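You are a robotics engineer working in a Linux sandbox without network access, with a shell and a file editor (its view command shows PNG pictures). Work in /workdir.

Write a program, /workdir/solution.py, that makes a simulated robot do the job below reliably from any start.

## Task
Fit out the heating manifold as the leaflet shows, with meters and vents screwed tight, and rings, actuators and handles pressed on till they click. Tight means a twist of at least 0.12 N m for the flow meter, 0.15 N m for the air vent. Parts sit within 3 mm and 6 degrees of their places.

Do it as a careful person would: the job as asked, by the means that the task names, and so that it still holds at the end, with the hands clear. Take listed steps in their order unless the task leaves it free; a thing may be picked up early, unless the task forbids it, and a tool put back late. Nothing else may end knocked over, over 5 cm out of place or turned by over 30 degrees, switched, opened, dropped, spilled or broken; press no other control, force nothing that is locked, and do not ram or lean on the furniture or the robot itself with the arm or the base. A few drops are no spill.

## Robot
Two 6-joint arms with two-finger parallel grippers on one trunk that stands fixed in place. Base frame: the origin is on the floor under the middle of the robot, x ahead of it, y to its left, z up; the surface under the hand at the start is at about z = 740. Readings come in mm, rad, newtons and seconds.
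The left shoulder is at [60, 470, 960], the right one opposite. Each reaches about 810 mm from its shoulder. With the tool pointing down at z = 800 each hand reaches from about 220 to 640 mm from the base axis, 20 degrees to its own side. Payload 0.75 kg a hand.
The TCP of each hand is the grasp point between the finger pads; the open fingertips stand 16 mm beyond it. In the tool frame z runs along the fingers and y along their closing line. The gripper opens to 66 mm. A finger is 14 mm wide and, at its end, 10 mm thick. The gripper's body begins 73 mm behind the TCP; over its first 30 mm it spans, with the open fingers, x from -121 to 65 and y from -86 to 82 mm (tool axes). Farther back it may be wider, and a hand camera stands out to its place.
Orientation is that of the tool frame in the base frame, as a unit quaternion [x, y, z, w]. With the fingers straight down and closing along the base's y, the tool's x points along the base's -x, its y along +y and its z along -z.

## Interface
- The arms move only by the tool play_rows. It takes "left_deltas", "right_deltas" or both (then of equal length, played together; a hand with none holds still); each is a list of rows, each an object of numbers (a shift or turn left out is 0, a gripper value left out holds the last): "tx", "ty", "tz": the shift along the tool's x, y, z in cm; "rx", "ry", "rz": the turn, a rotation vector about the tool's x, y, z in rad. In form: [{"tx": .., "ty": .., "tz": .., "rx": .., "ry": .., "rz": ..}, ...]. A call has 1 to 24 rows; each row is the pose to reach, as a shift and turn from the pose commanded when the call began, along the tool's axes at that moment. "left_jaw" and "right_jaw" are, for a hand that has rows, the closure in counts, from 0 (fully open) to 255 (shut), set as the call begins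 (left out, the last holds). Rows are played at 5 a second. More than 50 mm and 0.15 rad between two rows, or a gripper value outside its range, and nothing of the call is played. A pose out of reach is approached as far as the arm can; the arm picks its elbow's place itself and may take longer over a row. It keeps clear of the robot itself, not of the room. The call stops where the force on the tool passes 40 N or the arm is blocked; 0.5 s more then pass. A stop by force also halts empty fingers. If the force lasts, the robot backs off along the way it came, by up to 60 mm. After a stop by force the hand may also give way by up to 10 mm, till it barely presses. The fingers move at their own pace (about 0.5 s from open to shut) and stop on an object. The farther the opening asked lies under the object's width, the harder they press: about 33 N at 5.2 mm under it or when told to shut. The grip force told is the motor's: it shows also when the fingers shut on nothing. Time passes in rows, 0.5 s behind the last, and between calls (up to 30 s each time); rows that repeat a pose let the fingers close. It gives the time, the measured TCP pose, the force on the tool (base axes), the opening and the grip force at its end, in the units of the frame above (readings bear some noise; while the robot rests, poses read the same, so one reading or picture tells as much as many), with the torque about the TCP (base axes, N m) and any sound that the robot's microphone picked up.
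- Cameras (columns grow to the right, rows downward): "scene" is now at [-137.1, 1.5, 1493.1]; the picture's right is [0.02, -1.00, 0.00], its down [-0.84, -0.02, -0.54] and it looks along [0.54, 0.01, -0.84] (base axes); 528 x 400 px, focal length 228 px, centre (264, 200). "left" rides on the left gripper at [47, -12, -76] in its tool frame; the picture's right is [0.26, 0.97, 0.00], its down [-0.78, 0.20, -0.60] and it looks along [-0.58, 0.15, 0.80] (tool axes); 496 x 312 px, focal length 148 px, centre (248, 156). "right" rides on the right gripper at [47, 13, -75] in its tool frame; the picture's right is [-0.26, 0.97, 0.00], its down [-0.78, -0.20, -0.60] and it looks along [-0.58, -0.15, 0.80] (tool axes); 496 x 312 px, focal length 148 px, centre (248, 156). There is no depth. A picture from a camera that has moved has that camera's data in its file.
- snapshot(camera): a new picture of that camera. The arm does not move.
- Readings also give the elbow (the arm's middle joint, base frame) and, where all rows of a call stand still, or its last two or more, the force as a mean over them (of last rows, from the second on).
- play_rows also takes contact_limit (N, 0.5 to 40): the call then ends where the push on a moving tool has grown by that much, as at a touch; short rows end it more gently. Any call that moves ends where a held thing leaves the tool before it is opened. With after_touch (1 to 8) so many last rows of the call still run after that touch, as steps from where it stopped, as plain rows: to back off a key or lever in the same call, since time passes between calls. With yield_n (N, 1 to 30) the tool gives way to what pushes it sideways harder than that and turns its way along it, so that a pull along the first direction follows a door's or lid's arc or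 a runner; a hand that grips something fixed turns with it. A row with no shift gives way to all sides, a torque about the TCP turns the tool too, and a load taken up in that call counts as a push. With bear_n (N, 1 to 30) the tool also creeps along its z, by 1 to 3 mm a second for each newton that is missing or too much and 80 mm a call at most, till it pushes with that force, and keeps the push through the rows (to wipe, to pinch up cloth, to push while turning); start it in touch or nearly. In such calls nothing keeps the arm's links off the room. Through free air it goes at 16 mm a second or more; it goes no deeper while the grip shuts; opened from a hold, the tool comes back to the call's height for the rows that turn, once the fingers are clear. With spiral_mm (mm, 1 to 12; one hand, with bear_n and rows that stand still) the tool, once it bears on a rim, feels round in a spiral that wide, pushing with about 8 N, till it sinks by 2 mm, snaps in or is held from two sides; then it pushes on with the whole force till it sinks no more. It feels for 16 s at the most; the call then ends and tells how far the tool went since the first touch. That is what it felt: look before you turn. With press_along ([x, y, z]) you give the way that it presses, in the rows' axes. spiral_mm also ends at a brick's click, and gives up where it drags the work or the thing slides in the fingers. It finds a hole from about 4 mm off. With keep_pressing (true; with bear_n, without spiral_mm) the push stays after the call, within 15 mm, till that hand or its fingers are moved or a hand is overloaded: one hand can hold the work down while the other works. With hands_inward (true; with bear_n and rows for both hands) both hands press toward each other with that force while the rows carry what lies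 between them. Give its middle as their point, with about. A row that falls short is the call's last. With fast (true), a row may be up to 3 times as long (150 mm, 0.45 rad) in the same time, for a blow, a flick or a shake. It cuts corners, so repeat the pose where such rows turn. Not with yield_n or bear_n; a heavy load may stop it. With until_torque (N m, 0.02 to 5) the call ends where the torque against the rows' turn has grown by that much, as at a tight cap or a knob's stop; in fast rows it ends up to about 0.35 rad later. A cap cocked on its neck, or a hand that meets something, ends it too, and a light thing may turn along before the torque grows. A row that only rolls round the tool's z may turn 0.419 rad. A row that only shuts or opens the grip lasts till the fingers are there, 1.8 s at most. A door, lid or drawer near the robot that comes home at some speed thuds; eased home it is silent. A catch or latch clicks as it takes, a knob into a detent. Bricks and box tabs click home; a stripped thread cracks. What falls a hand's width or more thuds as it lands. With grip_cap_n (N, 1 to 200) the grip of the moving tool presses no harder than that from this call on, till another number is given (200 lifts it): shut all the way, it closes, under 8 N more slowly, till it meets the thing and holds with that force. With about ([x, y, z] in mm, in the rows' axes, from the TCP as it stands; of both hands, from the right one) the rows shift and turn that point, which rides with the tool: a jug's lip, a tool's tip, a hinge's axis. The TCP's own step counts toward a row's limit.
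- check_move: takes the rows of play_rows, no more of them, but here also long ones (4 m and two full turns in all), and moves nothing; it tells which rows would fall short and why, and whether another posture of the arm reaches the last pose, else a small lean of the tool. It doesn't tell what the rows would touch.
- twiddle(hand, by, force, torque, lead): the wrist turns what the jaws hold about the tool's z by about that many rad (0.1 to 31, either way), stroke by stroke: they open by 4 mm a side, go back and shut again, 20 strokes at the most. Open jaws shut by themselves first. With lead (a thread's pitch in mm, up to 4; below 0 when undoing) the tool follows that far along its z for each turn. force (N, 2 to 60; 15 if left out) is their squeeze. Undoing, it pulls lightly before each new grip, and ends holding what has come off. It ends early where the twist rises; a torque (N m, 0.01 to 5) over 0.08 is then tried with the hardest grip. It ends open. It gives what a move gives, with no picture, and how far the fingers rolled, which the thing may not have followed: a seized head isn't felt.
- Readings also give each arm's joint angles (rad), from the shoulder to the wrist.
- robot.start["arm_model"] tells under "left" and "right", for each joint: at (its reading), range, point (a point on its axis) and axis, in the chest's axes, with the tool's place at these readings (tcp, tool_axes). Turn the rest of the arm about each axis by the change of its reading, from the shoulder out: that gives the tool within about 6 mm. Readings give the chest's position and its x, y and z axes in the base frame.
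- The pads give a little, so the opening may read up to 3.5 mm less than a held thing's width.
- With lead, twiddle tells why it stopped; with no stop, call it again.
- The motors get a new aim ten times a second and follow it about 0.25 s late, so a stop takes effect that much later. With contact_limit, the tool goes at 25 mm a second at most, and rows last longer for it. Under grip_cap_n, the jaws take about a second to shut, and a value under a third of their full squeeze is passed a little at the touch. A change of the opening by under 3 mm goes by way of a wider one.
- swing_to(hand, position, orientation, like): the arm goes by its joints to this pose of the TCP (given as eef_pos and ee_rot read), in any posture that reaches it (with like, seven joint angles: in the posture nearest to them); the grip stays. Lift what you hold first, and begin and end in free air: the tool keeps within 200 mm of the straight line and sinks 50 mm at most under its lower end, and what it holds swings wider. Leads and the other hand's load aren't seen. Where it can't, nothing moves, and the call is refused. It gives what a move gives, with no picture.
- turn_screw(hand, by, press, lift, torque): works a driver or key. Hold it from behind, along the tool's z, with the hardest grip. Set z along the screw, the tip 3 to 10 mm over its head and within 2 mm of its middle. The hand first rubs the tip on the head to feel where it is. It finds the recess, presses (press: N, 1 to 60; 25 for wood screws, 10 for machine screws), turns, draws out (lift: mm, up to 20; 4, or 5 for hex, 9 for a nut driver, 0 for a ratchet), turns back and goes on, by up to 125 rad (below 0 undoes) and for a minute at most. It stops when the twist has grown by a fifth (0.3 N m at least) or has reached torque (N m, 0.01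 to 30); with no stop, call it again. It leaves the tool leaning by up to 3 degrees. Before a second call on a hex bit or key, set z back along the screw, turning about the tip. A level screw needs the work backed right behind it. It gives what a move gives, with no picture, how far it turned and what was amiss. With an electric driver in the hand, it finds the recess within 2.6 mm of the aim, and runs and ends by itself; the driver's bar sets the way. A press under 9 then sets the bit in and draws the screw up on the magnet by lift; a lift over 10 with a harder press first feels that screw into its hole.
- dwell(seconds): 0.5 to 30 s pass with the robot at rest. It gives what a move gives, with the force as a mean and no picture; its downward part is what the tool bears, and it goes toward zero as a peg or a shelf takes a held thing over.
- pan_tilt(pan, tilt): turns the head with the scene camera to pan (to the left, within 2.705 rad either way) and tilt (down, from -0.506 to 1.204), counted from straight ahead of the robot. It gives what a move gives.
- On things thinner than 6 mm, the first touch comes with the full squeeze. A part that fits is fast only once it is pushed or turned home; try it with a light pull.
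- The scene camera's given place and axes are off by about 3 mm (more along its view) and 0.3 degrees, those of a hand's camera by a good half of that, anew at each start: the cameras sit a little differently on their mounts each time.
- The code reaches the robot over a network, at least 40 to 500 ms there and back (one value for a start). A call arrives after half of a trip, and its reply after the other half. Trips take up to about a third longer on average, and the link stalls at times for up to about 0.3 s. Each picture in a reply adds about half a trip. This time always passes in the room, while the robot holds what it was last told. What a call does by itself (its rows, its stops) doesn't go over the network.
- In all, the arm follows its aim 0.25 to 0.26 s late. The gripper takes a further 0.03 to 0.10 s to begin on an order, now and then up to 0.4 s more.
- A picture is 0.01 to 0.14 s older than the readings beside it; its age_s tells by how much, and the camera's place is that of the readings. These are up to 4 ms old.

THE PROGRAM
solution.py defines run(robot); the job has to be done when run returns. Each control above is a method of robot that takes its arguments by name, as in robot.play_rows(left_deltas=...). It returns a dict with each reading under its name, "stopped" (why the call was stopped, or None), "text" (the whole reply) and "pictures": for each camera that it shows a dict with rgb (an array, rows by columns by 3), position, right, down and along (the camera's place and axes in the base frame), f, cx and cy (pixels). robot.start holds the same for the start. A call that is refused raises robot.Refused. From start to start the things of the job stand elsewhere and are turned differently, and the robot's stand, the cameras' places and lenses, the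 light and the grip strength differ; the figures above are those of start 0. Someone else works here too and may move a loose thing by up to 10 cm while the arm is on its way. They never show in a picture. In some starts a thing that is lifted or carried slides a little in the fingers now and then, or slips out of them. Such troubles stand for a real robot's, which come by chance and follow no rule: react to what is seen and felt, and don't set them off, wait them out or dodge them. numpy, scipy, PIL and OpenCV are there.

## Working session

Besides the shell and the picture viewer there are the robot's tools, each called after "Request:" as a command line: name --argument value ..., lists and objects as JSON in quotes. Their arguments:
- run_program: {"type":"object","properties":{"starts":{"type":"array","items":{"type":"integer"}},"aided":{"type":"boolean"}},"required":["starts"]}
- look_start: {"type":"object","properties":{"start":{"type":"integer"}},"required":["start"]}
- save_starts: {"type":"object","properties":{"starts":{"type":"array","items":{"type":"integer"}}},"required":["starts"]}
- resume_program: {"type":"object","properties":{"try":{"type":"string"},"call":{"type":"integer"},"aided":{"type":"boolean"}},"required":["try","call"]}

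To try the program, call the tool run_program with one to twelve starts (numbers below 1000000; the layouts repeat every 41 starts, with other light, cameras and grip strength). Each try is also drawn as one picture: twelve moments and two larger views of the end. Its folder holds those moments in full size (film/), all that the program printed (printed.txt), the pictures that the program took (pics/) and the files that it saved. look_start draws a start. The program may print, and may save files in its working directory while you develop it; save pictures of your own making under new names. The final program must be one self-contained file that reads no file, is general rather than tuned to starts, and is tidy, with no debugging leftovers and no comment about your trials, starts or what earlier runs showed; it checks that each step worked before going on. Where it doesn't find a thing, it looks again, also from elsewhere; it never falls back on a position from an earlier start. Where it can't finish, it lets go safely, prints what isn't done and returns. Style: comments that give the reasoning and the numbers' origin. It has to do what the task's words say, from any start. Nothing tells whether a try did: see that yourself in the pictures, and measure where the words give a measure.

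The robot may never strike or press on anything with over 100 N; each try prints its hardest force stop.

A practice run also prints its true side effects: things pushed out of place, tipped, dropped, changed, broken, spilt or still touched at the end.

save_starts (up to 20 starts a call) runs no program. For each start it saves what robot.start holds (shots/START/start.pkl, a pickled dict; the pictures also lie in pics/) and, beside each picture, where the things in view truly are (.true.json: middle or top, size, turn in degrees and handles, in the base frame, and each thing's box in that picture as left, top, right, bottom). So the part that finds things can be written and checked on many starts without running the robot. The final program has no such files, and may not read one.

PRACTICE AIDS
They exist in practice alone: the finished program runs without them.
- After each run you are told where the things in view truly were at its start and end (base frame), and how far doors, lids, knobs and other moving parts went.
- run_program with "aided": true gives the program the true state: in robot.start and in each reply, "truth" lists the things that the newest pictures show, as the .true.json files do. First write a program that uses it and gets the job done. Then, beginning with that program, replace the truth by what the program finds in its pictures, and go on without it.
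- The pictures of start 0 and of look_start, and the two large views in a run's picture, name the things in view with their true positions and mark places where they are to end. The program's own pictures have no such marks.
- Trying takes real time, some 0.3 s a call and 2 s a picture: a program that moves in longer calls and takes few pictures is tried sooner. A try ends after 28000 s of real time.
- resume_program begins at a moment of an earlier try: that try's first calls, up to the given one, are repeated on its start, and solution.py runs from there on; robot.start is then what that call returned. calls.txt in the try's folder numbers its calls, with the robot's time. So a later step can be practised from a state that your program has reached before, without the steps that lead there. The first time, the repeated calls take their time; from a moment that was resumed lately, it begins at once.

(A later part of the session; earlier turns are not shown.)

```bash
cd /workdir; cat src/a_base.py src/b_arm.py
```

```text
import base64
import zlib

import cv2
import numpy as np
from scipy.optimize import least_squares
from scipy.spatial.transform import Rotation

# Lengths are in mm, angles in rad, forces in N, all in the base frame.
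TABLE_Z = 740.0
EX, EY, EZ = np.eye(3)
DEG = np.pi / 180


class Trouble(Exception):
    """A step did not work out; whoever catches this looks again and tries anew."""


def note(*words):
    """Reports progress."""
    print(*words)


# ---------------------------------------------------------------- geometry

def unit(v):
    v = np.asarray(v, float)
    return v / np.maximum(np.linalg.norm(v, axis=-1, keepdims=True), 1e-12)


def norm(v):
    return np.linalg.norm(v, axis=-1)


def turn(rotvec):
    """Rotation matrices from rotation vectors."""
    return Rotation.from_rotvec(rotvec).as_matrix()


def rotvec(matrix):
    return Rotation.from_matrix(matrix).as_rotvec()


def angle(a, b):
    """The angle between two directions."""
    return np.arctan2(norm(np.cross(a, b)), np.sum(np.multiply(a, b), -1))


def swing(a, b):
    """The least rotation that takes direction a to direction b."""
    axis = np.cross(a, b)
    return turn(unit(axis if norm(axis) > 1e-9 else square_to(a)) * angle(a, b))


def square_to(a):
    """Some direction at right angles to a."""
    return unit(np.cross(a, EX if abs(a[0]) < 0.7 else EY))


def heading(azimuth):
    return np.stack([np.cos(azimuth), np.sin(azimuth), np.zeros_like(azimuth)], -1)


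def pose(position=0.0, rotation=np.eye(3)):
    """4 x 4 poses from positions and rotation matrices; either may be a stack."""
    position, rotation = np.asarray(position, float), np.asarray(rotation)
    t = np.zeros(np.broadcast_shapes(position.shape[:-1], rotation.shape[:-2]) + (4, 4))
    t[..., :3, :3], t[..., :3, 3], t[..., 3, 3] = rotation, position, 1
    return t


def inverse(t):
    back = np.swapaxes(t[..., :3, :3], -1, -2)
    return pose(-(back @ t[..., :3, 3:])[..., 0], back)


def apply(t, points):
    return np.asarray(points) @ np.swapaxes(t[..., :3, :3], -1, -2) + t[..., None, :3, 3]


def shifted(t, shift):
    return pose(t[..., :3, 3] + shift, t[..., :3, :3])


def tool_pose(position, along, closing):
    """The pose of a tool whose fingers point along one direction and close along the other."""
    z, y = np.broadcast_arrays(unit(along), closing)
    x = unit(np.cross(y, z))
    return pose(position, np.stack([x, np.cross(z, x), z], -1))


def pointing_down(position, yaw=0.0, lean=(0.0, 0.0)):
    """Fingers down, the hand's camera looking toward yaw; lean tips the fingers toward x and y."""
    t = tool_pose(position, -EZ, heading(yaw + np.pi / 2))
    return pose(position, turn([lean[1], -lean[0], 0]) @ t[:3, :3])


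def between(a, b, fractions):
    """Poses on the straight way from pose a to pose b."""
    s = np.asarray(fractions, float)[:, None]
    return pose(a[:3, 3] + s * (b[:3, 3] - a[:3, 3]),
                a[:3, :3] @ turn(s * rotvec(a[:3, :3].T @ b[:3, :3])))


def apart(a, b):
    """Distance and angle between poses."""
    trace = np.sum(a[..., :3, :3] * b[..., :3, :3], (-1, -2))
    return norm(a[..., :3, 3] - b[..., :3, 3]), np.arccos(np.clip((trace - 1) / 2, -1, 1))
from a_base import *  # DEV

# ---------------------------------------------------------------- the arms

# Link lengths, read off robot.start["arm_model"].
UPPER_ARM = np.array([60.0, 0.0, 300.0])
FOREARM = 300.0
WRIST_TO_TCP = 199.7
MOVING_JOINTS = [0, 1, 3, 4, 5, 6]     # the third of the seven readings is always 0
JOINT_LOW = np.array([-2.9, -1.7, 0.30, -2.9, -1.75, -2.95])
JOINT_HIGH = np.array([2.9, 1.19, 3.0, 2.9, 2.15, 2.95])

# Measured with free moves all over the table: a joint ends SAG rad per N m of gravity torque past
# its command, and STICTION rad short of it in the direction in which it last moved.
SAG = np.array([0.0, 3.2, 2.5, 15.0, 12.0, 0.0]) * 1e-3
STICTION = np.array([3.3, 12.0, 8.0, 3.0, 2.0, 6.0]) * 1e-3

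FULL_OPENING = 66.0
FINGER_TIP = 16.0                      # along the tool's z
PALM = -73.0

# Spread of an arm's unknowns from start to start: joint zeros (rad), tilt of its foot (rad),
# shift of its foot (mm), shift (mm) and turn (rad) of its camera on the mount.
CALIBRATION_SPREAD = np.array([0.02] * 3 + [0.035] * 3 + [0.01] * 2 + [1.5] * 3 + [1.5] * 3 + [0.004] * 3)


def finger_half_width(z):
    """A finger at the tool's z: 14 wide and 10 thick at its tip, and growing toward its root."""
    return np.minimum(7 + 0.36 * (FINGER_TIP - z), 29)


def finger_thickness(z):
    return np.clip(3 + 0.45 * (FINGER_TIP - z), 10, 28)


def spin(axis, angles):
    """Rotation matrices about the y axis (1) or the z axis (2)."""
    c, s = np.cos(angles), np.sin(angles)
    i, j = (2, 0) if axis == 1 else (0, 1)
    r = np.zeros(np.shape(angles) + (3, 3))
    r[..., axis, axis], r[..., i, i], r[..., j, j], r[..., j, i], r[..., i, j] = 1, c, c, s, -s
    return r


class Kinematics:
    """One arm's geometry: as the robot reckons it ("nominal") and as it truly is."""

    def __init__(self, side, shoulder, mount):
        self.sign = 1.0 if side == "right" else -1.0     # the left arm's roll joints are mirrored
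        self.shoulder = np.asarray(shoulder, float)
        self.mount = mount                               # the camera's given pose in the tool frame
        self.calibrate(np.zeros(len(CALIBRATION_SPREAD)))

    def calibrate(self, unknowns):
        self.unknowns = unknowns
        self.zeros = unknowns[:6]
        tilt = turn([*unknowns[6:8], 0])
        self.foot = pose(self.shoulder + unknowns[8:11] - tilt @ self.shoulder, tilt)
        self.true_mount = pose(self.mount[:3, 3] + unknowns[11:14], turn(unknowns[14:17]) @ self.mount[:3, :3])

    def links(self, q):
        """Nominal elbow, wrist and tool pose."""
        q = np.asarray(q)
        upper = spin(2, self.sign * q[..., 0]) @ spin(1, q[..., 1])
        elbow = self.shoulder + upper @ UPPER_ARM
        fore = upper @ spin(1, q[..., 2])
        wrist = elbow + FOREARM * fore[..., 2]
        tool = fore @ spin(2, self.sign * q[..., 3]) @ spin(1, q[..., 4]) @ spin(2, self.sign * q[..., 5])
        return elbow, wrist, pose(wrist + WRIST_TO_TCP * tool[..., 2], tool)

    def nominal(self, q):
        return self.links(q)[2]

    def nominal_joints(self, t):
        """Joint angles (elbow up, wrist bent down) for nominal poses; NaN out of reach."""
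        w = t[..., :3, 3] - WRIST_TO_TCP * t[..., :3, 2] - self.shoulder
        upper, crook = norm(UPPER_ARM), np.arctan2(UPPER_ARM[0], UPPER_ARM[2])
        cosine = (np.sum(w * w, -1) - upper ** 2 - FOREARM ** 2) / (2 * upper * FOREARM)
        bend = np.arccos(np.where(np.abs(cosine) <= 1, cosine, np.nan))
        waist = np.arctan2(w[..., 1], w[..., 0])
        shoulder = (np.arctan2(norm(w[..., :2]), w[..., 2]) - crook
                    - np.arctan2(FOREARM * np.sin(bend), upper + FOREARM * np.cos(bend)))
        m = np.swapaxes(spin(2, waist) @ spin(1, shoulder + bend + crook), -1, -2) @ t[..., :3, :3]
        return np.stack([self.sign * waist, shoulder, bend + crook,
                         self.sign * np.arctan2(m[..., 1, 2], m[..., 0, 2]),
                         np.arccos(np.clip(m[..., 2, 2], -1, 1)),
                         self.sign * np.arctan2(m[..., 2, 1], -m[..., 2, 0])], -1)

    def true(self, q):
        """Where the tool truly is at these readings."""
        return self.foot @ self.nominal(q + self.zeros)

    def joints(self, t):
        """The readings at which the tool truly has these poses."""
        return self.nominal_joints(inverse(self.foot) @ t) - self.zeros

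    def reaches(self, t):
        """Whether poses lie in the joints' ranges, away from the wrist's straight (singular) posture."""
        q = self.joints(t)
        return np.all((q >= JOINT_LOW) & (q <= JOINT_HIGH), -1) & (q[..., 4] > 0.25)

    def camera(self, q):
        """Where the hand's camera truly is at these readings."""
        return self.true(q) @ self.true_mount

    def sharpen(self, q, t, angle_spread=6e-4):
        """Joint readings are coarse (steps of 1.5 mrad); the nominal pose t read with them (to 0.1 mm) refines them."""
        poses = self.nominal(q + np.vstack([np.zeros(6), 1e-5 * np.eye(6)]))
        misses = np.hstack([(poses[:, :3, 3] - t[:3, 3]) / 0.1, rotvec(poses[:, :3, :3] @ t[:3, :3].T) / angle_spread])
        slope = (misses[1:] - misses[0]) / 1e-5
        return q - np.linalg.solve(slope @ slope.T + np.eye(6) / 6e-4 ** 2, slope @ misses[0])

    def sag(self, q):
        """How far gravity pulls the joints past their commands (link masses of about 0.8, 0.5, 0.9 kg)."""
        elbow, wrist, tool = self.links(q)
        hand = wrist + 80 * tool[..., :3, 2]
        upper, fore = self.shoulder + 0.7 * (elbow - self.shoulder), elbow + 0.43 * (wrist - elbow)
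        pitch = heading(self.sign * np.asarray(q)[..., 0] + np.pi / 2)
        roll = unit(wrist - elbow)

        def torque(axis, pivot, *masses):
            return sum(np.sum(np.cross(at - pivot, -9.81e-3 * kg * EZ) * axis, -1) for kg, at in masses)

        shoulder = torque(pitch, self.shoulder, (0.8, upper), (0.5, fore), (0.9, hand))
        return SAG * np.stack([0 * shoulder, shoulder, torque(pitch, elbow, (0.5, fore), (0.9, hand)),
                               torque(self.sign * roll, wrist, (0.9, hand)),
                               torque(unit(np.cross(roll, tool[..., :3, 2])), wrist, (0.9, hand)), 0 * shoulder], -1)


def given_camera(picture):
    axes = np.array([picture["right"], picture["down"], picture["along"]]).T
    return pose(picture["position"], Rotation.from_matrix(axes).as_matrix())


def given_tool(reply, side):
    return pose(reply[side + "_eef_pos"], Rotation.from_quat(reply[side + "_ee_rot"]).as_matrix())


class View:
    """A hand camera's picture with the readings that place it."""

    def __init__(self, arm, picture):
        self.arm, self.opening, self.load = arm, arm.opening, arm.load
        self.rgb = np.asarray(picture["rgb"])
        self.f = picture["f"]
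        self.centre = np.array([picture["cx"], picture["cy"]]) - 0.5     # pixel centres lie at whole numbers
        self.q = arm.sharpen(arm.q, given_camera(picture) @ inverse(arm.mount), 1e-4)
        self.place()

    def place(self):
        self.camera = self.arm.camera(self.q)
        self.tool = self.arm.true(self.q)
        self.eye = self.camera[:3, 3]

    def project(self, points):
        """Pixels and depths of points."""
        local = (np.asarray(points) - self.eye) @ self.camera[:3, :3]
        depth = local[..., 2]
        return local[..., :2] / np.maximum(depth, 1e-3)[..., None] * self.f + self.centre, depth

    def rays(self, pixels):
        xy = (np.asarray(pixels) - self.centre) / self.f
        return unit(np.concatenate([xy, np.ones_like(xy[..., :1])], -1) @ self.camera[:3, :3].T)

    def shows(self, point, within):
        pixel, depth = self.project(point)
        return depth > 0 and norm(point - self.eye) < within and np.all(np.abs(pixel - self.centre) < self.centre - 5)

    def hides(self, point):
        """Whether a finger, or what the fingers hold, is in front of a point."""
        sight = apply(inverse(self.tool), self.eye + np.arange(20, 150, 5)[:, None] * unit(point - self.eye))
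        x, y, z = np.abs(sight[:, 0]), np.abs(sight[:, 1]) - self.opening / 2, sight[:, 2]
        if np.any((z < FINGER_TIP + 3) & (x < finger_half_width(z) + 3) & (y > -3) & (y < finger_thickness(z) + 3)):
            return True
        return self.load is not None and self.load.contains(sight).any()


class Arm(Kinematics):
    """Moves one arm to true poses, making up for its sag and friction."""

    def __init__(self, robot, side):
        chest = np.array(robot.start["chest position"]).round()
        super().__init__(side, chest + robot.start["arm_model"][side]["point"][1],
                         inverse(given_tool(robot.start, side)) @ given_camera(robot.start["pictures"][side]))
        self.robot, self.side = robot, side
        self.jaw, self.load, self.clicked = 0, None, False
        self.read(robot.start)
        self.forget_command()

    def read(self, reply):
        self.reply = reply
        self.clicked |= any(sound in reply["text"].partition("heard")[2] for sound in ("snap", "click"))
        self.opening = reply[self.side + "_width"]
        self.squeeze = reply[self.side + "_finger_force"]
        self.force = np.array(reply[self.side + "_ft_force"])
        self.moment = np.array(reply[self.side + "_moment"])
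        self.q = self.sharpen(np.array(reply[self.side + "_joint angles"])[MOVING_JOINTS], given_tool(reply, self.side))
        return reply

    @property
    def tool(self):
        return self.true(self.q)

    def forget_command(self):
        """After a stop the command is unknown; take the one that would hold the arm where it is."""
        self.command = self.q - self.sag(self.q)
        self.command_known = False

    def look(self):
        return View(self, self.robot.snapshot(camera=self.side)["pictures"][self.side])

    def swing(self, q):
        """Goes by the joints, in free air. This is the only absolute order, so it also fixes the command."""
        command = q - self.sag(q) + STICTION * np.tanh((q - self.q) / 0.01)
        t = self.nominal(command)
        self.read(self.robot.swing_to(hand=self.side, position=t[:3, 3].tolist(),
                                      orientation=Rotation.from_matrix(t[:3, :3]).as_quat().tolist(),
                                      like=np.insert(command, 2, 0).tolist()))
        self.command, self.command_known = command, True
        if self.reply["stopped"]:
            self.forget_command()
            raise Trouble("a swing was stopped: %s" % self.reply["stopped"])

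    def rows(self, commands, **options):
        """Plays joint commands as one call."""
        distance, rotation = apart(self.nominal(self.command), self.nominal(commands[0]))
        count = int(max(distance / 40, rotation / 0.13)) + 1     # the lead for friction lengthens the first row
        commands = np.vstack([np.linspace(self.command, commands[0], count + 1)[1:], commands[1:]])
        steps = inverse(self.nominal(self.command)) @ self.nominal(commands)
        rows = [dict(zip(("tx", "ty", "tz", "rx", "ry", "rz"), (*(t[:3, 3] / 10).tolist(), *rotvec(t[:3, :3]).tolist())))
                for t in steps]
        self.read(self.robot.play_rows(**{self.side + "_deltas": rows, self.side + "_jaw": self.jaw}, **options))
        self.command = commands[-1]
        if self.reply["stopped"] or "bear_n" in options:
            self.forget_command()
        return self.reply

    def follow(self, path, **options):
        """Takes the joints through a path of readings; returns why it was stopped, or None."""
        if not self.command_known:
            self.swing(self.q)
        path = np.asarray(path)
        lead = STICTION * np.tanh(np.diff(np.vstack([self.q, path]), axis=0) / 0.001)
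        commands = path - self.sag(path) + lead
        # 20 rows of 0.13 rad keep a call's whole turn under half a turn.
        for first in range(0, len(commands), 20):
            if self.rows(commands[first:first + 20], **options)["stopped"]:
                return self.reply["stopped"]
        return None

    def line(self, goal, step=25.0):
        """Joint readings on the straight way to a pose, at most step mm and 0.1 rad apart."""
        distance, rotation = apart(self.tool, goal)
        count = max(1, int(np.ceil(max(distance / step, rotation / 0.1))))
        return self.joints(between(self.tool, goal, np.arange(1, count + 1) / count))

    def move(self, goal, step=25.0, **options):
        path = self.line(goal, step)
        if np.isnan(path).any():
            raise Trouble("a pose is out of reach")
        return self.follow(path, **options)

    def settle(self, goal, along, tolerance=0.6):
        """Nudges the sticking joints until the tool is this close to a line through the goal."""
        q, last = self.joints(goal), np.zeros(6)
        for _ in range(5):
            miss = self.tool[:3, 3] - goal[:3, 3]
            if norm(np.cross(miss, along)) < tolerance and abs(miss @ along) < 1.2 and apart(self.tool, goal)[1] < 0.012:
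                return
            # A joint that has to turn back needs a lead for its friction; one that fell short just some more.
            short = np.where(np.abs(q - self.q) > 0.0012, q - self.q, 0)
            aim = np.where(short * last >= 0, self.command + 0.7 * short, q - self.sag(q) + 0.9 * STICTION * np.sign(short))
            if not last.any():
                aim = np.where(short != 0, q - self.sag(q) + 0.9 * STICTION * np.sign(short), self.command)
            last = short
            if self.rows(np.linspace(self.command, aim, 3)[1:])["stopped"]:
                raise Trouble("a nudge was stopped: %s" % self.reply["stopped"])

    def roll(self, by, step, **options):
        """Turns the tool about its z and leaves the other joints' commands alone; returns how far it went."""
        before = self.q[5]
        self.rows(self.command + np.outer(np.linspace(0, by * self.sign, int(abs(by) / step) + 2)[1:], np.eye(6)[5]), **options)
        return (self.q[5] - before) * self.sign

    def stay(self, count=1, **options):
        return self.rows(np.tile(self.command, (count, 1)), **options)

    def grip(self, opening, **options):
        self.jaw = int(round(np.clip(255 * (1 - opening / FULL_OPENING), 0, 255)))
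        self.stay(**options)
```

```bash
cd /workdir; cat src/d_kit.py
```

```text
from c_calib import *  # DEV

# ---------------------------------------------------------------- the kit's shapes
#
# All sizes were measured in the hand cameras' pictures. A solid is the 32 corners of a prism.

def post(radius, low, high, at=(0.0, 0.0)):
    """An upright cylinder."""
    rim = radius * heading(np.arange(16) * np.pi / 8) + [*at, 0]
    return np.vstack([rim + low * EZ, rim + high * EZ])


def block(xs, ys, zs):
    """A box between two x, two y and two z."""
    return np.tile([[x, y, z] for x in xs for y in ys for z in zs], (4, 1)).astype(float)


class Kind:
    """A kind of loose part. Its frame sits at its middle, z from foot to top, y along a handle's wings.

    stack: its sections as (radius, from, to), measured from the foot; for a handle, half its
    thickness and half its span take the radius' place.
    holds: heights above the foot at which the fingers may take it.
    rests: tilts (degrees) at which it stays on a table, each with how little use that is for fitting it.
    """

    def __init__(self, index, name, stack, holds, rests):
        self.index, self.name, self.holds, self.rests = index, name, holds, rests
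        self.winged = len(stack[0]) == 4
        self.length = max(section[-1] for section in stack)
        self.stack = np.array(stack, float)
        self.stack[:, -2:] -= self.length / 2
        self.solids = np.array([block((-s[0], s[0]), (-s[1], s[1]), s[2:]) if self.winged else post(*s)
                                for s in self.stack])
        self.points = np.unique(self.solids.reshape(-1, 3), axis=0)
        self.radius = norm(self.points[:, :2]).max()
        steps = 2 if self.winged else 36
        self.symmetries = pose(np.zeros(3), turn(np.arange(steps)[:, None] * 2 * np.pi / steps * EZ))

    def lowest(self, rotation):
        """How far its lowest point lies under its middle."""
        return -(rotation[..., 2, :] @ self.points.T).min(-1)


HANDLE_STACK = [(6.5, 7.5, 0, 17), (4, 26, 7, 21)]
METER = Kind(0, "flow meter", [(9.5, 0, 13.5), (13, 13.5, 21), (9.75, 21, 36), (7, 36, 72)], (30, 48), {0: 0, 95: 2})
RING = Kind(1, "lock ring", [(14.5, 0, 13)], (6.5, 9), {0: 0})
INSERT = Kind(2, "valve insert", [(9.3, 0, 13.5), (11.4, 13.5, 23), (5, 23, 31)], (17, 20), {0: 0, 81: 2})
ACTUATOR = Kind(3, "actuator", [(19.5, 0, 52.5)], (26, 38), {0: 0, 90: 2, 180: 4})
VENT = Kind(4, "air vent", [(7.75, 0, 12.5), (11, 12.5, 21), (15.2, 21, 59), (4.25, 59, 67)], (36, 48), {0: 0.3, 87: 2})
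THERMOMETER = Kind(5, "thermometer", [(4.25, 0, 21.5), (19, 21.5, 34)], (9, 27, 30), {0: 0.8, 56: 0.8, 90: 2, 180: 4})
BLUE_HANDLE = Kind(6, "blue handle", HANDLE_STACK, (8, 12, 16), {0: 0, 90: 2, 180: 4})
RED_HANDLE = Kind(7, "red handle", HANDLE_STACK, (8, 12, 16), {0: 0, 90: 2, 180: 4})
CAP = Kind(8, "inlet cap", [(19, 0, 20)], (10, 13), {0: 0, 90: 0.5, 180: 4})
KINDS = [METER, RING, INSERT, ACTUATOR, VENT, THERMOMETER, BLUE_HANDLE, RED_HANDLE, CAP]

# What else the nets know, numbered on from the kinds: the tops of the manifold's ports, wells and
# stems, its two ends, the board's sleeves, small packs, and a foot corner of a standing leaflet.
PORT, WELL, STEM, INLET, PLUG, SLEEVE, PACK, CORNER = range(9, 17)
CLASSES = 17

# The manifold's frame lies on the table under the middle ports. x runs along the bars, away from
# the inlets; the blue bar lies at y = -48 and z = 60, the red one at y = 48 and z = 80.
BLUE_BAR, RED_BAR = BARS = np.array([[0, -48.0, 60], [0, 48.0, 80]])
LOOPS = (50, 0, -50)

# Each bar's features as (class, place along the bar, top above its axis, radius).
BAR_FEATURES = ([(PORT, x, 34, 14.5) for x in LOOPS] + [(PORT, 100, 34, 12), (WELL, -100, 42, 9),
                (STEM, -153, 41, 4), (INLET, -194, 0, 0), (PLUG, 127, 0, 0)])
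MANIFOLD_MARKS = [(mark, bar + [x, 0, top]) for bar in BARS for mark, x, top, _ in BAR_FEATURES]
MANIFOLD_SOLIDS = np.array(
    [post(radius, 0, bar[2] + top, (x, bar[1])) for bar in BARS for _, x, top, radius in BAR_FEATURES if radius]
    + [post(9, 0, bar[2] + 32, (-153, bar[1])) for bar in BARS]
    + [block(xs, bar[1] + np.array([-r, r]), (0, bar[2] + r)) for bar in BARS
       for xs, r in (((-194, -177), 16.5), ((-177, 130), 21))]
    + [block((x - 14, x + 14), (-96, 96), (0, 7)) for x in (-85, 85)])

# The kit's board has its frame on the table under its middle. Sleeves as (x, y, radius, top).
BOARD_HALF = np.array([132.5, 170.0])
BOARD_HEIGHT = 14.0
SLEEVES = ([(x, y, 13.5, 30) for x in (36, -32) for y in (134, 76.5, 19)]
           + [(104, y, 12, 30) for y in (-76, -139.5)] + [(36, y, 8.5, 37) for y in (-55, -129)])
BOARD_MARKS = [(SLEEVE, np.array([x, y, top])) for x, y, _, top in SLEEVES]
BOARD_SOLIDS = np.array([block(*np.outer(BOARD_HALF, [-1, 1]), (0, BOARD_HEIGHT))]
                        + [post(radius, 0, top, (x, y)) for x, y, radius, top in SLEEVES])

# A leaflet is a tent card, 420 wide, 193 deep and 265 high: here a stair that encloses it, with x
# along its foot from a corner and y toward its back.
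LEAFLET_SOLIDS = np.array([block((-5, 425), (96.5 * z / 265 - 14, 200), (0, z + 8)) for z in np.linspace(20, 265, 13)])


class Seat:
    """A part's place on the manifold.

    middle: where the part's middle ends up. entry: the length over which it slides in a close fit.
    guide: the length before that over which it passes loosely over something.
    thread: the last part of the entry, which is covered by screwing. torque: what counts as tight.
    """

    def __init__(self, kind, bar, along, height, entry, guide=0.0, clicks=False, thread=0.0, torque=0.0):
        self.kind, self.entry, self.guide = kind, entry, guide
        self.clicks, self.thread, self.torque = clicks, thread, torque
        self.name = "%s on the %s bar at %d" % (kind.name, "red" if bar[1] > 0 else "blue", along)
        self.middle = bar + [along, 0, height]
        # Caps point out of the inlets; the others stand upright, handles in line with their bar.
        self.local = pose(self.middle, turn(-np.pi / 2 * EY if kind is CAP else np.pi / 2 * EZ))
        self.filled = False      # a part sits here
        self.done = False        # ... and is clicked in or screwed tight


def leaflet_steps():
    """The seats in the leaflet's order."""
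    return ([Seat(METER, RED_BAR, x, 56, 14, thread=5, torque=0.12) for x in LOOPS]
            + [Seat(RING, RED_BAR, x, 48, 14.5, guide=36, clicks=True) for x in LOOPS]
            + [Seat(INSERT, BLUE_BAR, x, 36, 13.5) for x in LOOPS]
            + [Seat(ACTUATOR, BLUE_BAR, x, 52, 9, guide=17, clicks=True) for x in LOOPS]
            + [Seat(VENT, bar, 100, 54, 13.5, thread=4, torque=0.15) for bar in BARS[::-1]]
            + [Seat(THERMOMETER, bar, -100, 38, 21) for bar in BARS[::-1]]
            + [Seat(kind, bar, -153, 41, 10.5, clicks=True) for kind, bar in zip((BLUE_HANDLE, RED_HANDLE), BARS)]
            + [Seat(CAP, bar, -187.5, 0, 16.5) for bar in BARS[::-1]])
```

```bash
cd /workdir; cat src/g_plan.py tplan.py
```

```text
from f_scene import *  # DEV

# ---------------------------------------------------------------- room for the hand

def box_points(low, high, step):
    """Points on the faces of a box."""
    axes = [np.linspace(a, b, int(np.ceil((b - a) / step)) + 1) for a, b in zip(low, high)]
    grid = np.stack(np.meshgrid(*axes), -1).reshape(-1, 3)
    return grid[((grid == low) | (grid == high)).any(1)]


# The gripper in the tool frame. Fingers: shut, but thickened by the least play of 3.5 mm a side.
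# Body: the rail, the hand's camera, the housing on the other side, and the wrist.
FINGERS = np.array([[x, side * y, z] for z in (16, 11, 5, -2, -10, -19, -29, -40, -51, -62, -73) for side in (-1, 1)
                    for x in finger_half_width(z) * np.linspace(-1, 1, 3 if z > -5 else 5)
                    for y in (0.01, 3.5 + finger_thickness(z))], np.float32)
BODY = np.vstack([box_points(np.array(low), np.array(high), 24) for low, high in (
    ((-35, -86, -100), (22, 86, PALM)), ((20, -25, -92), (65, 25, -68)),
    ((-121, -24, -140), (-35, 24, -92)), ((-35, -35, -225), (35, 35, -110)))]).astype(np.float32)


def finger_points(tools, widths):
    """The fingers at these poses, set for parts of these widths."""
    tools = tools.astype(np.float32)
    spread = (np.asarray(widths)[..., None] / 2 * tools[..., :3, 1]).astype(np.float32)
    return apply(tools, FINGERS) + np.sign(FINGERS[:, 1:2]) * spread[..., None, :]


class Heights:
    """A plan of how high things stand, 1 mm a cell, widened by several margins."""

    CORNER, SHAPE = np.array([100, -850]), (780, 1600)
    MARGINS = (1.5, 3.5, 5.5, 8.5, 16.5)
    PLAY = (3.5, 4.5, 5.5, 7.0)      # how far beside a part each finger opens, for each of the first four
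    TRAVEL_FLOOR = TABLE_Z + 98      # over a flow meter on the board, in case one has been moved

    def __init__(self, solids):
        plan = np.full(self.SHAPE, 10 * TABLE_Z, np.uint16)      # in tenths of a millimetre
        for solid in sorted(solids, key=lambda s: s[:, 2].max()):
            outline = cv2.convexHull(np.round(16 * (solid[:, :2] - self.CORNER)[:, ::-1]).astype(np.int32))
            cv2.fillConvexPoly(plan, outline, round(10 * solid[:, 2].max()), shift=4)
        self.plans = [cv2.dilate(plan, np.ones((3, 3)))]
        for step in np.diff(self.MARGINS).astype(int):
            disc = norm(pixel_grid((-step, -step), (2 * step + 1,) * 2)) < step + 0.4
            self.plans.append(cv2.dilate(self.plans[-1], disc.astype(np.uint8)))

    def cells(self, points):
        rows, columns = (np.clip(points[..., k] + np.float32(0.5 - self.CORNER[k]), 0, self.SHAPE[k] - 1).astype(np.int32) for k in (0, 1))
        return rows * self.SHAPE[1] + columns

    def gap(self, points, level):
        """How far a set of points (last but one axis) stays above everything."""
        return (points[..., 2] - np.float32(0.1) * self.plans[level].take(self.cells(points))).min(-1)

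    def room(self, tools, widths):
        """For each pose the number of margins (0 to 4) by which the fingers pass; 0 if the body doesn't."""
        room = np.zeros(len(tools), int)
        left = np.flatnonzero(self.gap(apply(tools.astype(np.float32), BODY), 3) > 6)
        fingers = finger_points(tools[left], np.broadcast_to(widths, len(tools))[left])
        for level in range(4):
            free = self.gap(fingers, level) > 1.2
            left, fingers = left[free], fingers[free]
            room[left] += 1
        return room

    def free_to_travel(self, tools, arm):
        """Whether the hand and its load keep well clear of everything at these poses."""
        points = [finger_points(tools, arm.opening), apply(tools, BODY)]
        if arm.load:
            points.append(apply(tools @ arm.load.pose, arm.load.kind.points))
        points = np.concatenate(points, -2)
        return (self.gap(points, 4) > 14) & (points[..., 2].min(-1) > self.TRAVEL_FLOOR)

    def spots(self, radius, table_edge):
        """Places on the table or the board with level ground within a radius, and how far that reaches."""
        plan = self.plans[0][::4, ::4]
        level = (cv2.morphologyEx(plan, cv2.MORPH_GRADIENT, np.ones((2, 2))) == 0) & (plan < 10 * (TABLE_Z + BOARD_HEIGHT + 1))
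        level[:max(0, int(table_edge + 10 - self.CORNER[0]) // 4)] = False
        reach = 4 * cv2.distanceTransform(level.astype(np.uint8), cv2.DIST_L2, 5)
        cells = np.argwhere(reach > radius)
        return np.column_stack([4 * cells + self.CORNER, plan[tuple(cells.T)] / 10]), reach[tuple(cells.T)]


# ---------------------------------------------------------------- grasps and plans
#
# Plans are compared by a cost in which 1 is about as bad as leaning the hand by 45 degrees.

class Grasps:
    """The ways to hold a kind of part: tool poses in its frame, the widths held, and their costs.

    The fingers close across the part's axis and may come at any angle to it. Held at 45 degrees,
    a lying part is brought upright by leaning the hand over from one side to the other.
    """

    def __init__(self, kind):
        self.kind, found = kind, []
        x, z = np.meshgrid(np.arange(-27, 27.1), np.arange(0.25, kind.length, 0.5) - kind.length / 2)
        for across in (0, 1) if kind.winged else (1,):
            # How far the part stands out toward a finger, over the plane in which the finger lies.
            relief = np.zeros_like(x)
            for s in kind.stack:
                half = s[across] * (np.abs(x) < s[1 - across]) if kind.winged else np.sqrt(np.maximum(s[0] ** 2 - x ** 2, 0))
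                relief = np.maximum(relief, half * (z > s[-2]) * (z < s[-1]))
            points, relief = np.column_stack([x[relief > 0], 0 * x[relief > 0], z[relief > 0]]), relief[relief > 0]
            side = pose(np.zeros(3), turn((1 - across) * np.pi / 2 * EZ))
            for slant, hold, depth in np.array(np.meshgrid(np.arange(-144, 145, 8), kind.holds, (0, 4, 8, 11))).reshape(3, -1).T:
                along = turn(slant * DEG * EY) @ -EZ
                tool = tool_pose((hold - kind.length / 2) * EZ - depth * along, along, EY)
                u, _, w = apply(inverse(tool), points).T
                inside = np.minimum(FINGER_TIP - w, finger_half_width(w) - np.abs(u))
                half = relief[inside > -1.5].max()
                touched = (inside > 0.5) & (w > -10) & (relief > half - 0.15)
                # A line of contact under 5 mm would let the part swivel, and a hexagon's width depends on its turn.
                if touched.any() and np.ptp(points[touched, 2]) >= 5 and w.min() > PALM + 14 and not (kind is METER and half > 12):
                    shallow = max(0, w[touched].min() - 1) * 0.12 + max(0, 9 - np.ptp(points[touched, 2])) * 0.15
                    found.append((side @ tool, 2 * half, shallow + 0.01 * hold + 0.8 * (half > 25 or half < 5)))
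        self.tools, self.widths, self.costs = map(np.array, zip(*found))


def rate(arm, heights, tools, widths, rise):
    """The cost of working at these tool poses; inf where the hand can't, or can't leave by the shift rise."""
    costs = np.full(len(tools), np.inf)
    lean = np.arccos(np.clip(-tools[:, 2, 2], -1, 1))
    left = np.flatnonzero((lean < 58 * DEG) & (np.abs(tools[:, 2, 1]) < 0.45))
    q = np.stack([arm.joints(tools[left]), arm.joints(shifted(tools[left], rise))])
    # Leave the joints some room for corrections, more so where the elbow or the wrist is nearly straight.
    slack = np.minimum(q - JOINT_LOW, JOINT_HIGH - q).min((0, 2))
    straight = np.minimum(q[..., 2] - 0.4, q[..., 4] - 0.28).min(0)
    within = (slack > 0.05) & (straight > 0)
    left, strain = left[within], np.maximum(0, 1 - straight[within] / 0.45) + 0.15 * np.abs(q[0, within, 3]) + 0.04 * np.abs(q[0, within, 5])
    room = heights.room(tools[left], np.broadcast_to(widths, len(tools))[left])
    costs[left] = np.array([np.inf, 2.5, 1.0, 0.3, 0.0])[room] + (lean[left] / (45 * DEG)) ** 2 + strain + 3 * np.abs(tools[left, 2, 1])
    return costs


def frames_of(kind, placed):
    """All the poses in which a part would look as it does at this one."""
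    frames = placed @ kind.symmetries
    return np.concatenate([frames, frames @ pose(np.zeros(3), turn(np.pi * EY))]) if kind is RING else frames


class Plan:
    """To take a thing with an arm by one of its grasps and put it on the seat, or else at the pose rest."""

    def __init__(self, cost=np.inf, thing=None, arm=None, grasp=None, frame=None, rest=None):
        self.cost, self.thing, self.arm, self.grasp, self.frame, self.rest = cost, thing, arm, grasp, frame, rest


class Planner:
    DETOUR = 2.5         # setting a part down and taking it up again
    DEAD_END = 12.0      # setting it down where it will have to be moved once more

    def __init__(self, scene, arms):
        self.scene, self.arms = scene, arms
        self.grasps = {kind: Grasps(kind) for kind in KINDS}

    def options(self, arm, heights, kind, placed, usable=None, rise=60 * EZ):
        """For each grasp, the least cost of holding a part at this pose, and the frame that gives it."""
        grasps, frames = self.grasps[kind], frames_of(kind, placed)
        chosen = np.arange(len(grasps.costs)) if usable is None else np.flatnonzero(np.isfinite(usable))
        table = np.full((len(frames), len(grasps.costs)), np.inf)
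        table[:, chosen] = rate(arm, heights, (frames[:, None] @ grasps.tools[chosen]).reshape(-1, 4, 4),
                                np.tile(grasps.widths[chosen], len(frames)), rise).reshape(len(frames), -1)
        return table.min(0), frames[table.argmin(0)]

    def rise_from(self, seat):
        """From where a part comes to its seat: along its axis, and from above."""
        return self.scene.seat_pose(seat)[:3, 2] * (seat.entry + seat.guide + 15) + 25 * EZ

    def fitting_costs(self, heights, seat):
        return {arm: self.options(arm, heights, seat.kind, self.scene.seat_pose(seat), rise=self.rise_from(seat))[0]
                + self.grasps[seat.kind].costs for arm in self.arms}

    def resting_places(self, heights, kind, arm):
        """(cost, pose) for setting a part down with this arm so that the arm nearer the manifold gets at it."""
        fitter = min(self.arms, key=lambda a: norm(a.shoulder - self.scene.manifold.pose[:3, 3]))
        places = []
        for tilt, awkward in kind.rests.items():
            upright = tilt in (0, 180)
            spots, reach = heights.spots(12 + (kind.radius if upright else norm(kind.points).max()), self.scene.table_edge)
            # An upright hand reaches 600 mm from its shoulder; near the table's edge a part might roll off.
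            costs = (sum((np.maximum(norm(spots[:, :2] - a.shoulder[:2]) - 530, 0) / 90) ** 2 for a in {arm, fitter})
                     + np.maximum(60 - reach, 0) / 40 + np.maximum(self.scene.table_edge + 90 - spots[:, 0], 0) / 50
                     + np.maximum(330 - norm(spots[:, :2] - arm.shoulder[:2]), 0) / 50)
            costs[~self.scene.in_work_area(spots) | (apply(inverse(self.scene.manifold.pose), spots)[:, 0] > -235)] = np.inf
            for _ in range(8):
                if not np.isfinite(costs).any():
                    break
                spot, cost = spots[costs.argmin()], costs.min()
                costs[norm(spots - spot) < 30] = np.inf
                for azimuth in np.arange(0, 360, 30) if kind.winged or not upright else (0,):
                    rotation = turn(azimuth * DEG * EZ) @ turn(tilt * DEG * EY)
                    places.append((cost + awkward, pose(spot + kind.lowest(rotation) * EZ, rotation)))
        return sorted(places, key=lambda place: place[0])

    def plan(self, thing, seat, aside=False):
        """The best way to get a thing onto a seat, or a step nearer to that; with aside, only to move it."""
        kind, heights = thing.kind, Heights(self.scene.solids(without=thing))
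        fitting, best = self.fitting_costs(heights, seat), Plan()
        taking = {arm: self.options(arm, heights, kind, thing.pose) for arm in self.arms}
        for arm, (costs, frames) in taking.items():
            total = costs + fitting[arm]
            if total.min() < best.cost and not aside:
                best = Plan(total.min(), thing, arm, total.argmin(), frames[total.argmin()])
        least_onward = min(min(costs.min() for costs in fitting.values()), self.DEAD_END)
        for arm, (costs, frames) in taking.items():
            costs = costs + self.grasps[kind].costs + self.DETOUR
            if costs.min() + least_onward >= best.cost:
                continue
            for place_cost, rest in self.resting_places(heights, kind, arm)[:150]:
                if costs.min() + place_cost + least_onward >= best.cost:
                    break
                if aside and norm(rest[:2, 3] - thing.middle[:2]) < 70:
                    continue
                total = place_cost + costs + self.options(arm, heights, kind, rest, np.where(costs < best.cost, 0, np.inf))[0]
                if total.min() + least_onward < best.cost:
                    onward = min(np.min(self.options(other, heights, kind, rest, fitting[other])[0] + fitting[other]) for other in self.arms)
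                    cost = total.min() + min(onward, self.DEAD_END + 2 * place_cost)
                    if cost < best.cost:
                        best = Plan(cost, thing, arm, total.argmin(), frames[total.argmin()], rest)
        return best
"""offline: plans for every layout from the truth"""
import os; os.environ['OMP_NUM_THREADS']=os.environ['OPENBLAS_NUM_THREADS']='1'
from dev import *
import g_plan,f_scene,json,glob
from g_plan import *
f_scene.Eyes=lambda:None
NAMES=['flow meter','lock ring','valve insert','valve actuator','air vent','dial thermometer','blue wing handle','red wing handle','inlet cap']
def scene_of(T,rng):
    sc=Scene(); b=[t for t in T if t['name']=='manifold kit board'][0]['centre']; sc.board.state=np.array([b[0]-.5,b[1],0]); sc.manifold.state=np.array([b[0]-.5,b[1]-437,-np.pi/2]); sc.table_edge=b[0]-202
    for t in T:
        c=np.array(t['centre'],float)
        if t['name'] in NAMES:
            k=NAMES.index(t['name']); w=heading(np.array(t['yaw']*DEG)); a=turn(w*t['tilt']*DEG*rng.choice([-1,1]))@EZ
            if k not in(6,7) and 8<t['tilt']<172:
                # unknown azimuth: take the one with most room, leaning away from the board's edge
                l=c[:2]-b[:2]; e=np.abs(l)-BOARD_HALF; j=e.argmax()
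                a=heading(np.array(rng.uniform(0,7))) if abs(e[j])>22 else np.eye(3)[j]*np.sign(l[j]) if t['tilt']<52 else np.eye(3)[1-j]*rng.choice([-1,1]); a=a*np.sin(t['tilt']*DEG)+EZ*np.cos(t['tilt']*DEG)
            s=Sighting(k,c,a,w,.5,.01)
        elif 'pack' in t['name']: s=Sighting(PACK,c)
        elif t['name']=='manifold leaflet':
            a=t['yaw']*DEG; e,bb=heading(np.array(a)),heading(np.array(a+np.pi/2)); s=Sighting(CORNER,c*[1,1,0]-e*210-bb*96.5+740*EZ,e)
        else: continue
        s.seen=3; sc.things.append(Thing(s,sc))
    return sc
def truth(s):
    D=pickle.load(open('/workdir/data/A%d.pkl'%s,'rb')); T=[]
    for t in D['first']+[t for v in D['views'] for t in v['truth']]:
        if not any(t['name']==u['name'] and norm(np.subtract(t['centre'],u['centre']))<6 for u in T): T.append(t)
    return [Kinematics(s,*a) for s,a in zip(('left','right'),D['arms'])],T
if __name__=='__main__':
    P=None
    for s in map(int,sys.argv[1:]):
        arms,T=truth(s); sc=scene_of(T,np.random.default_rng(s)); t0=time.process_time()
        if P is None: P=Planner(sc,arms); print({k.name:len(g.costs) for k,g in P.grasps.items()},time.process_time()-t0)
        P.scene,P.arms=sc,arms; o=[]
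        for seat in sc.seats:
            for n in range(4):
                if not sc.parts(seat.kind): o.append('none'); break
                th=min(sc.parts(seat.kind),key=lambda t:t.middle[1]); p=P.plan(th,seat)
                if p.thing is None: o.append('\n  FAIL %s %s tilt %.0f\n'%(seat.name,th.middle-sc.board.pose[:3,3],angle(th.axis,EZ)/DEG)); sc.forget(th); break
                g=P.grasps[seat.kind].tools[p.grasp]; tag='%s%s%d:%.1f'%(seat.kind.name[-6:-2],p.arm.name[0].upper() if hasattr(p.arm,'name') else 'R' if p.arm.sign>0 else 'L',round(angle(g[:3,2],-EZ)/DEG),p.cost); sc.forget(th)
                if p.rest is None: o.append(tag+'.'); break
                o.append(tag+'>%d'%round(angle(p.rest[:3,2],EZ)/DEG)); q=Sighting(th.mark,p.rest[:3,3],p.rest[:3,2],p.rest[:3,1],.5,.01); q.seen=3; sc.things.append(Thing(q,sc))
            seat.filled=True
        print(s,sc.board.state[:2],'%.0fs'%(time.process_time()-t0),' '.join(o),flush=True)
```

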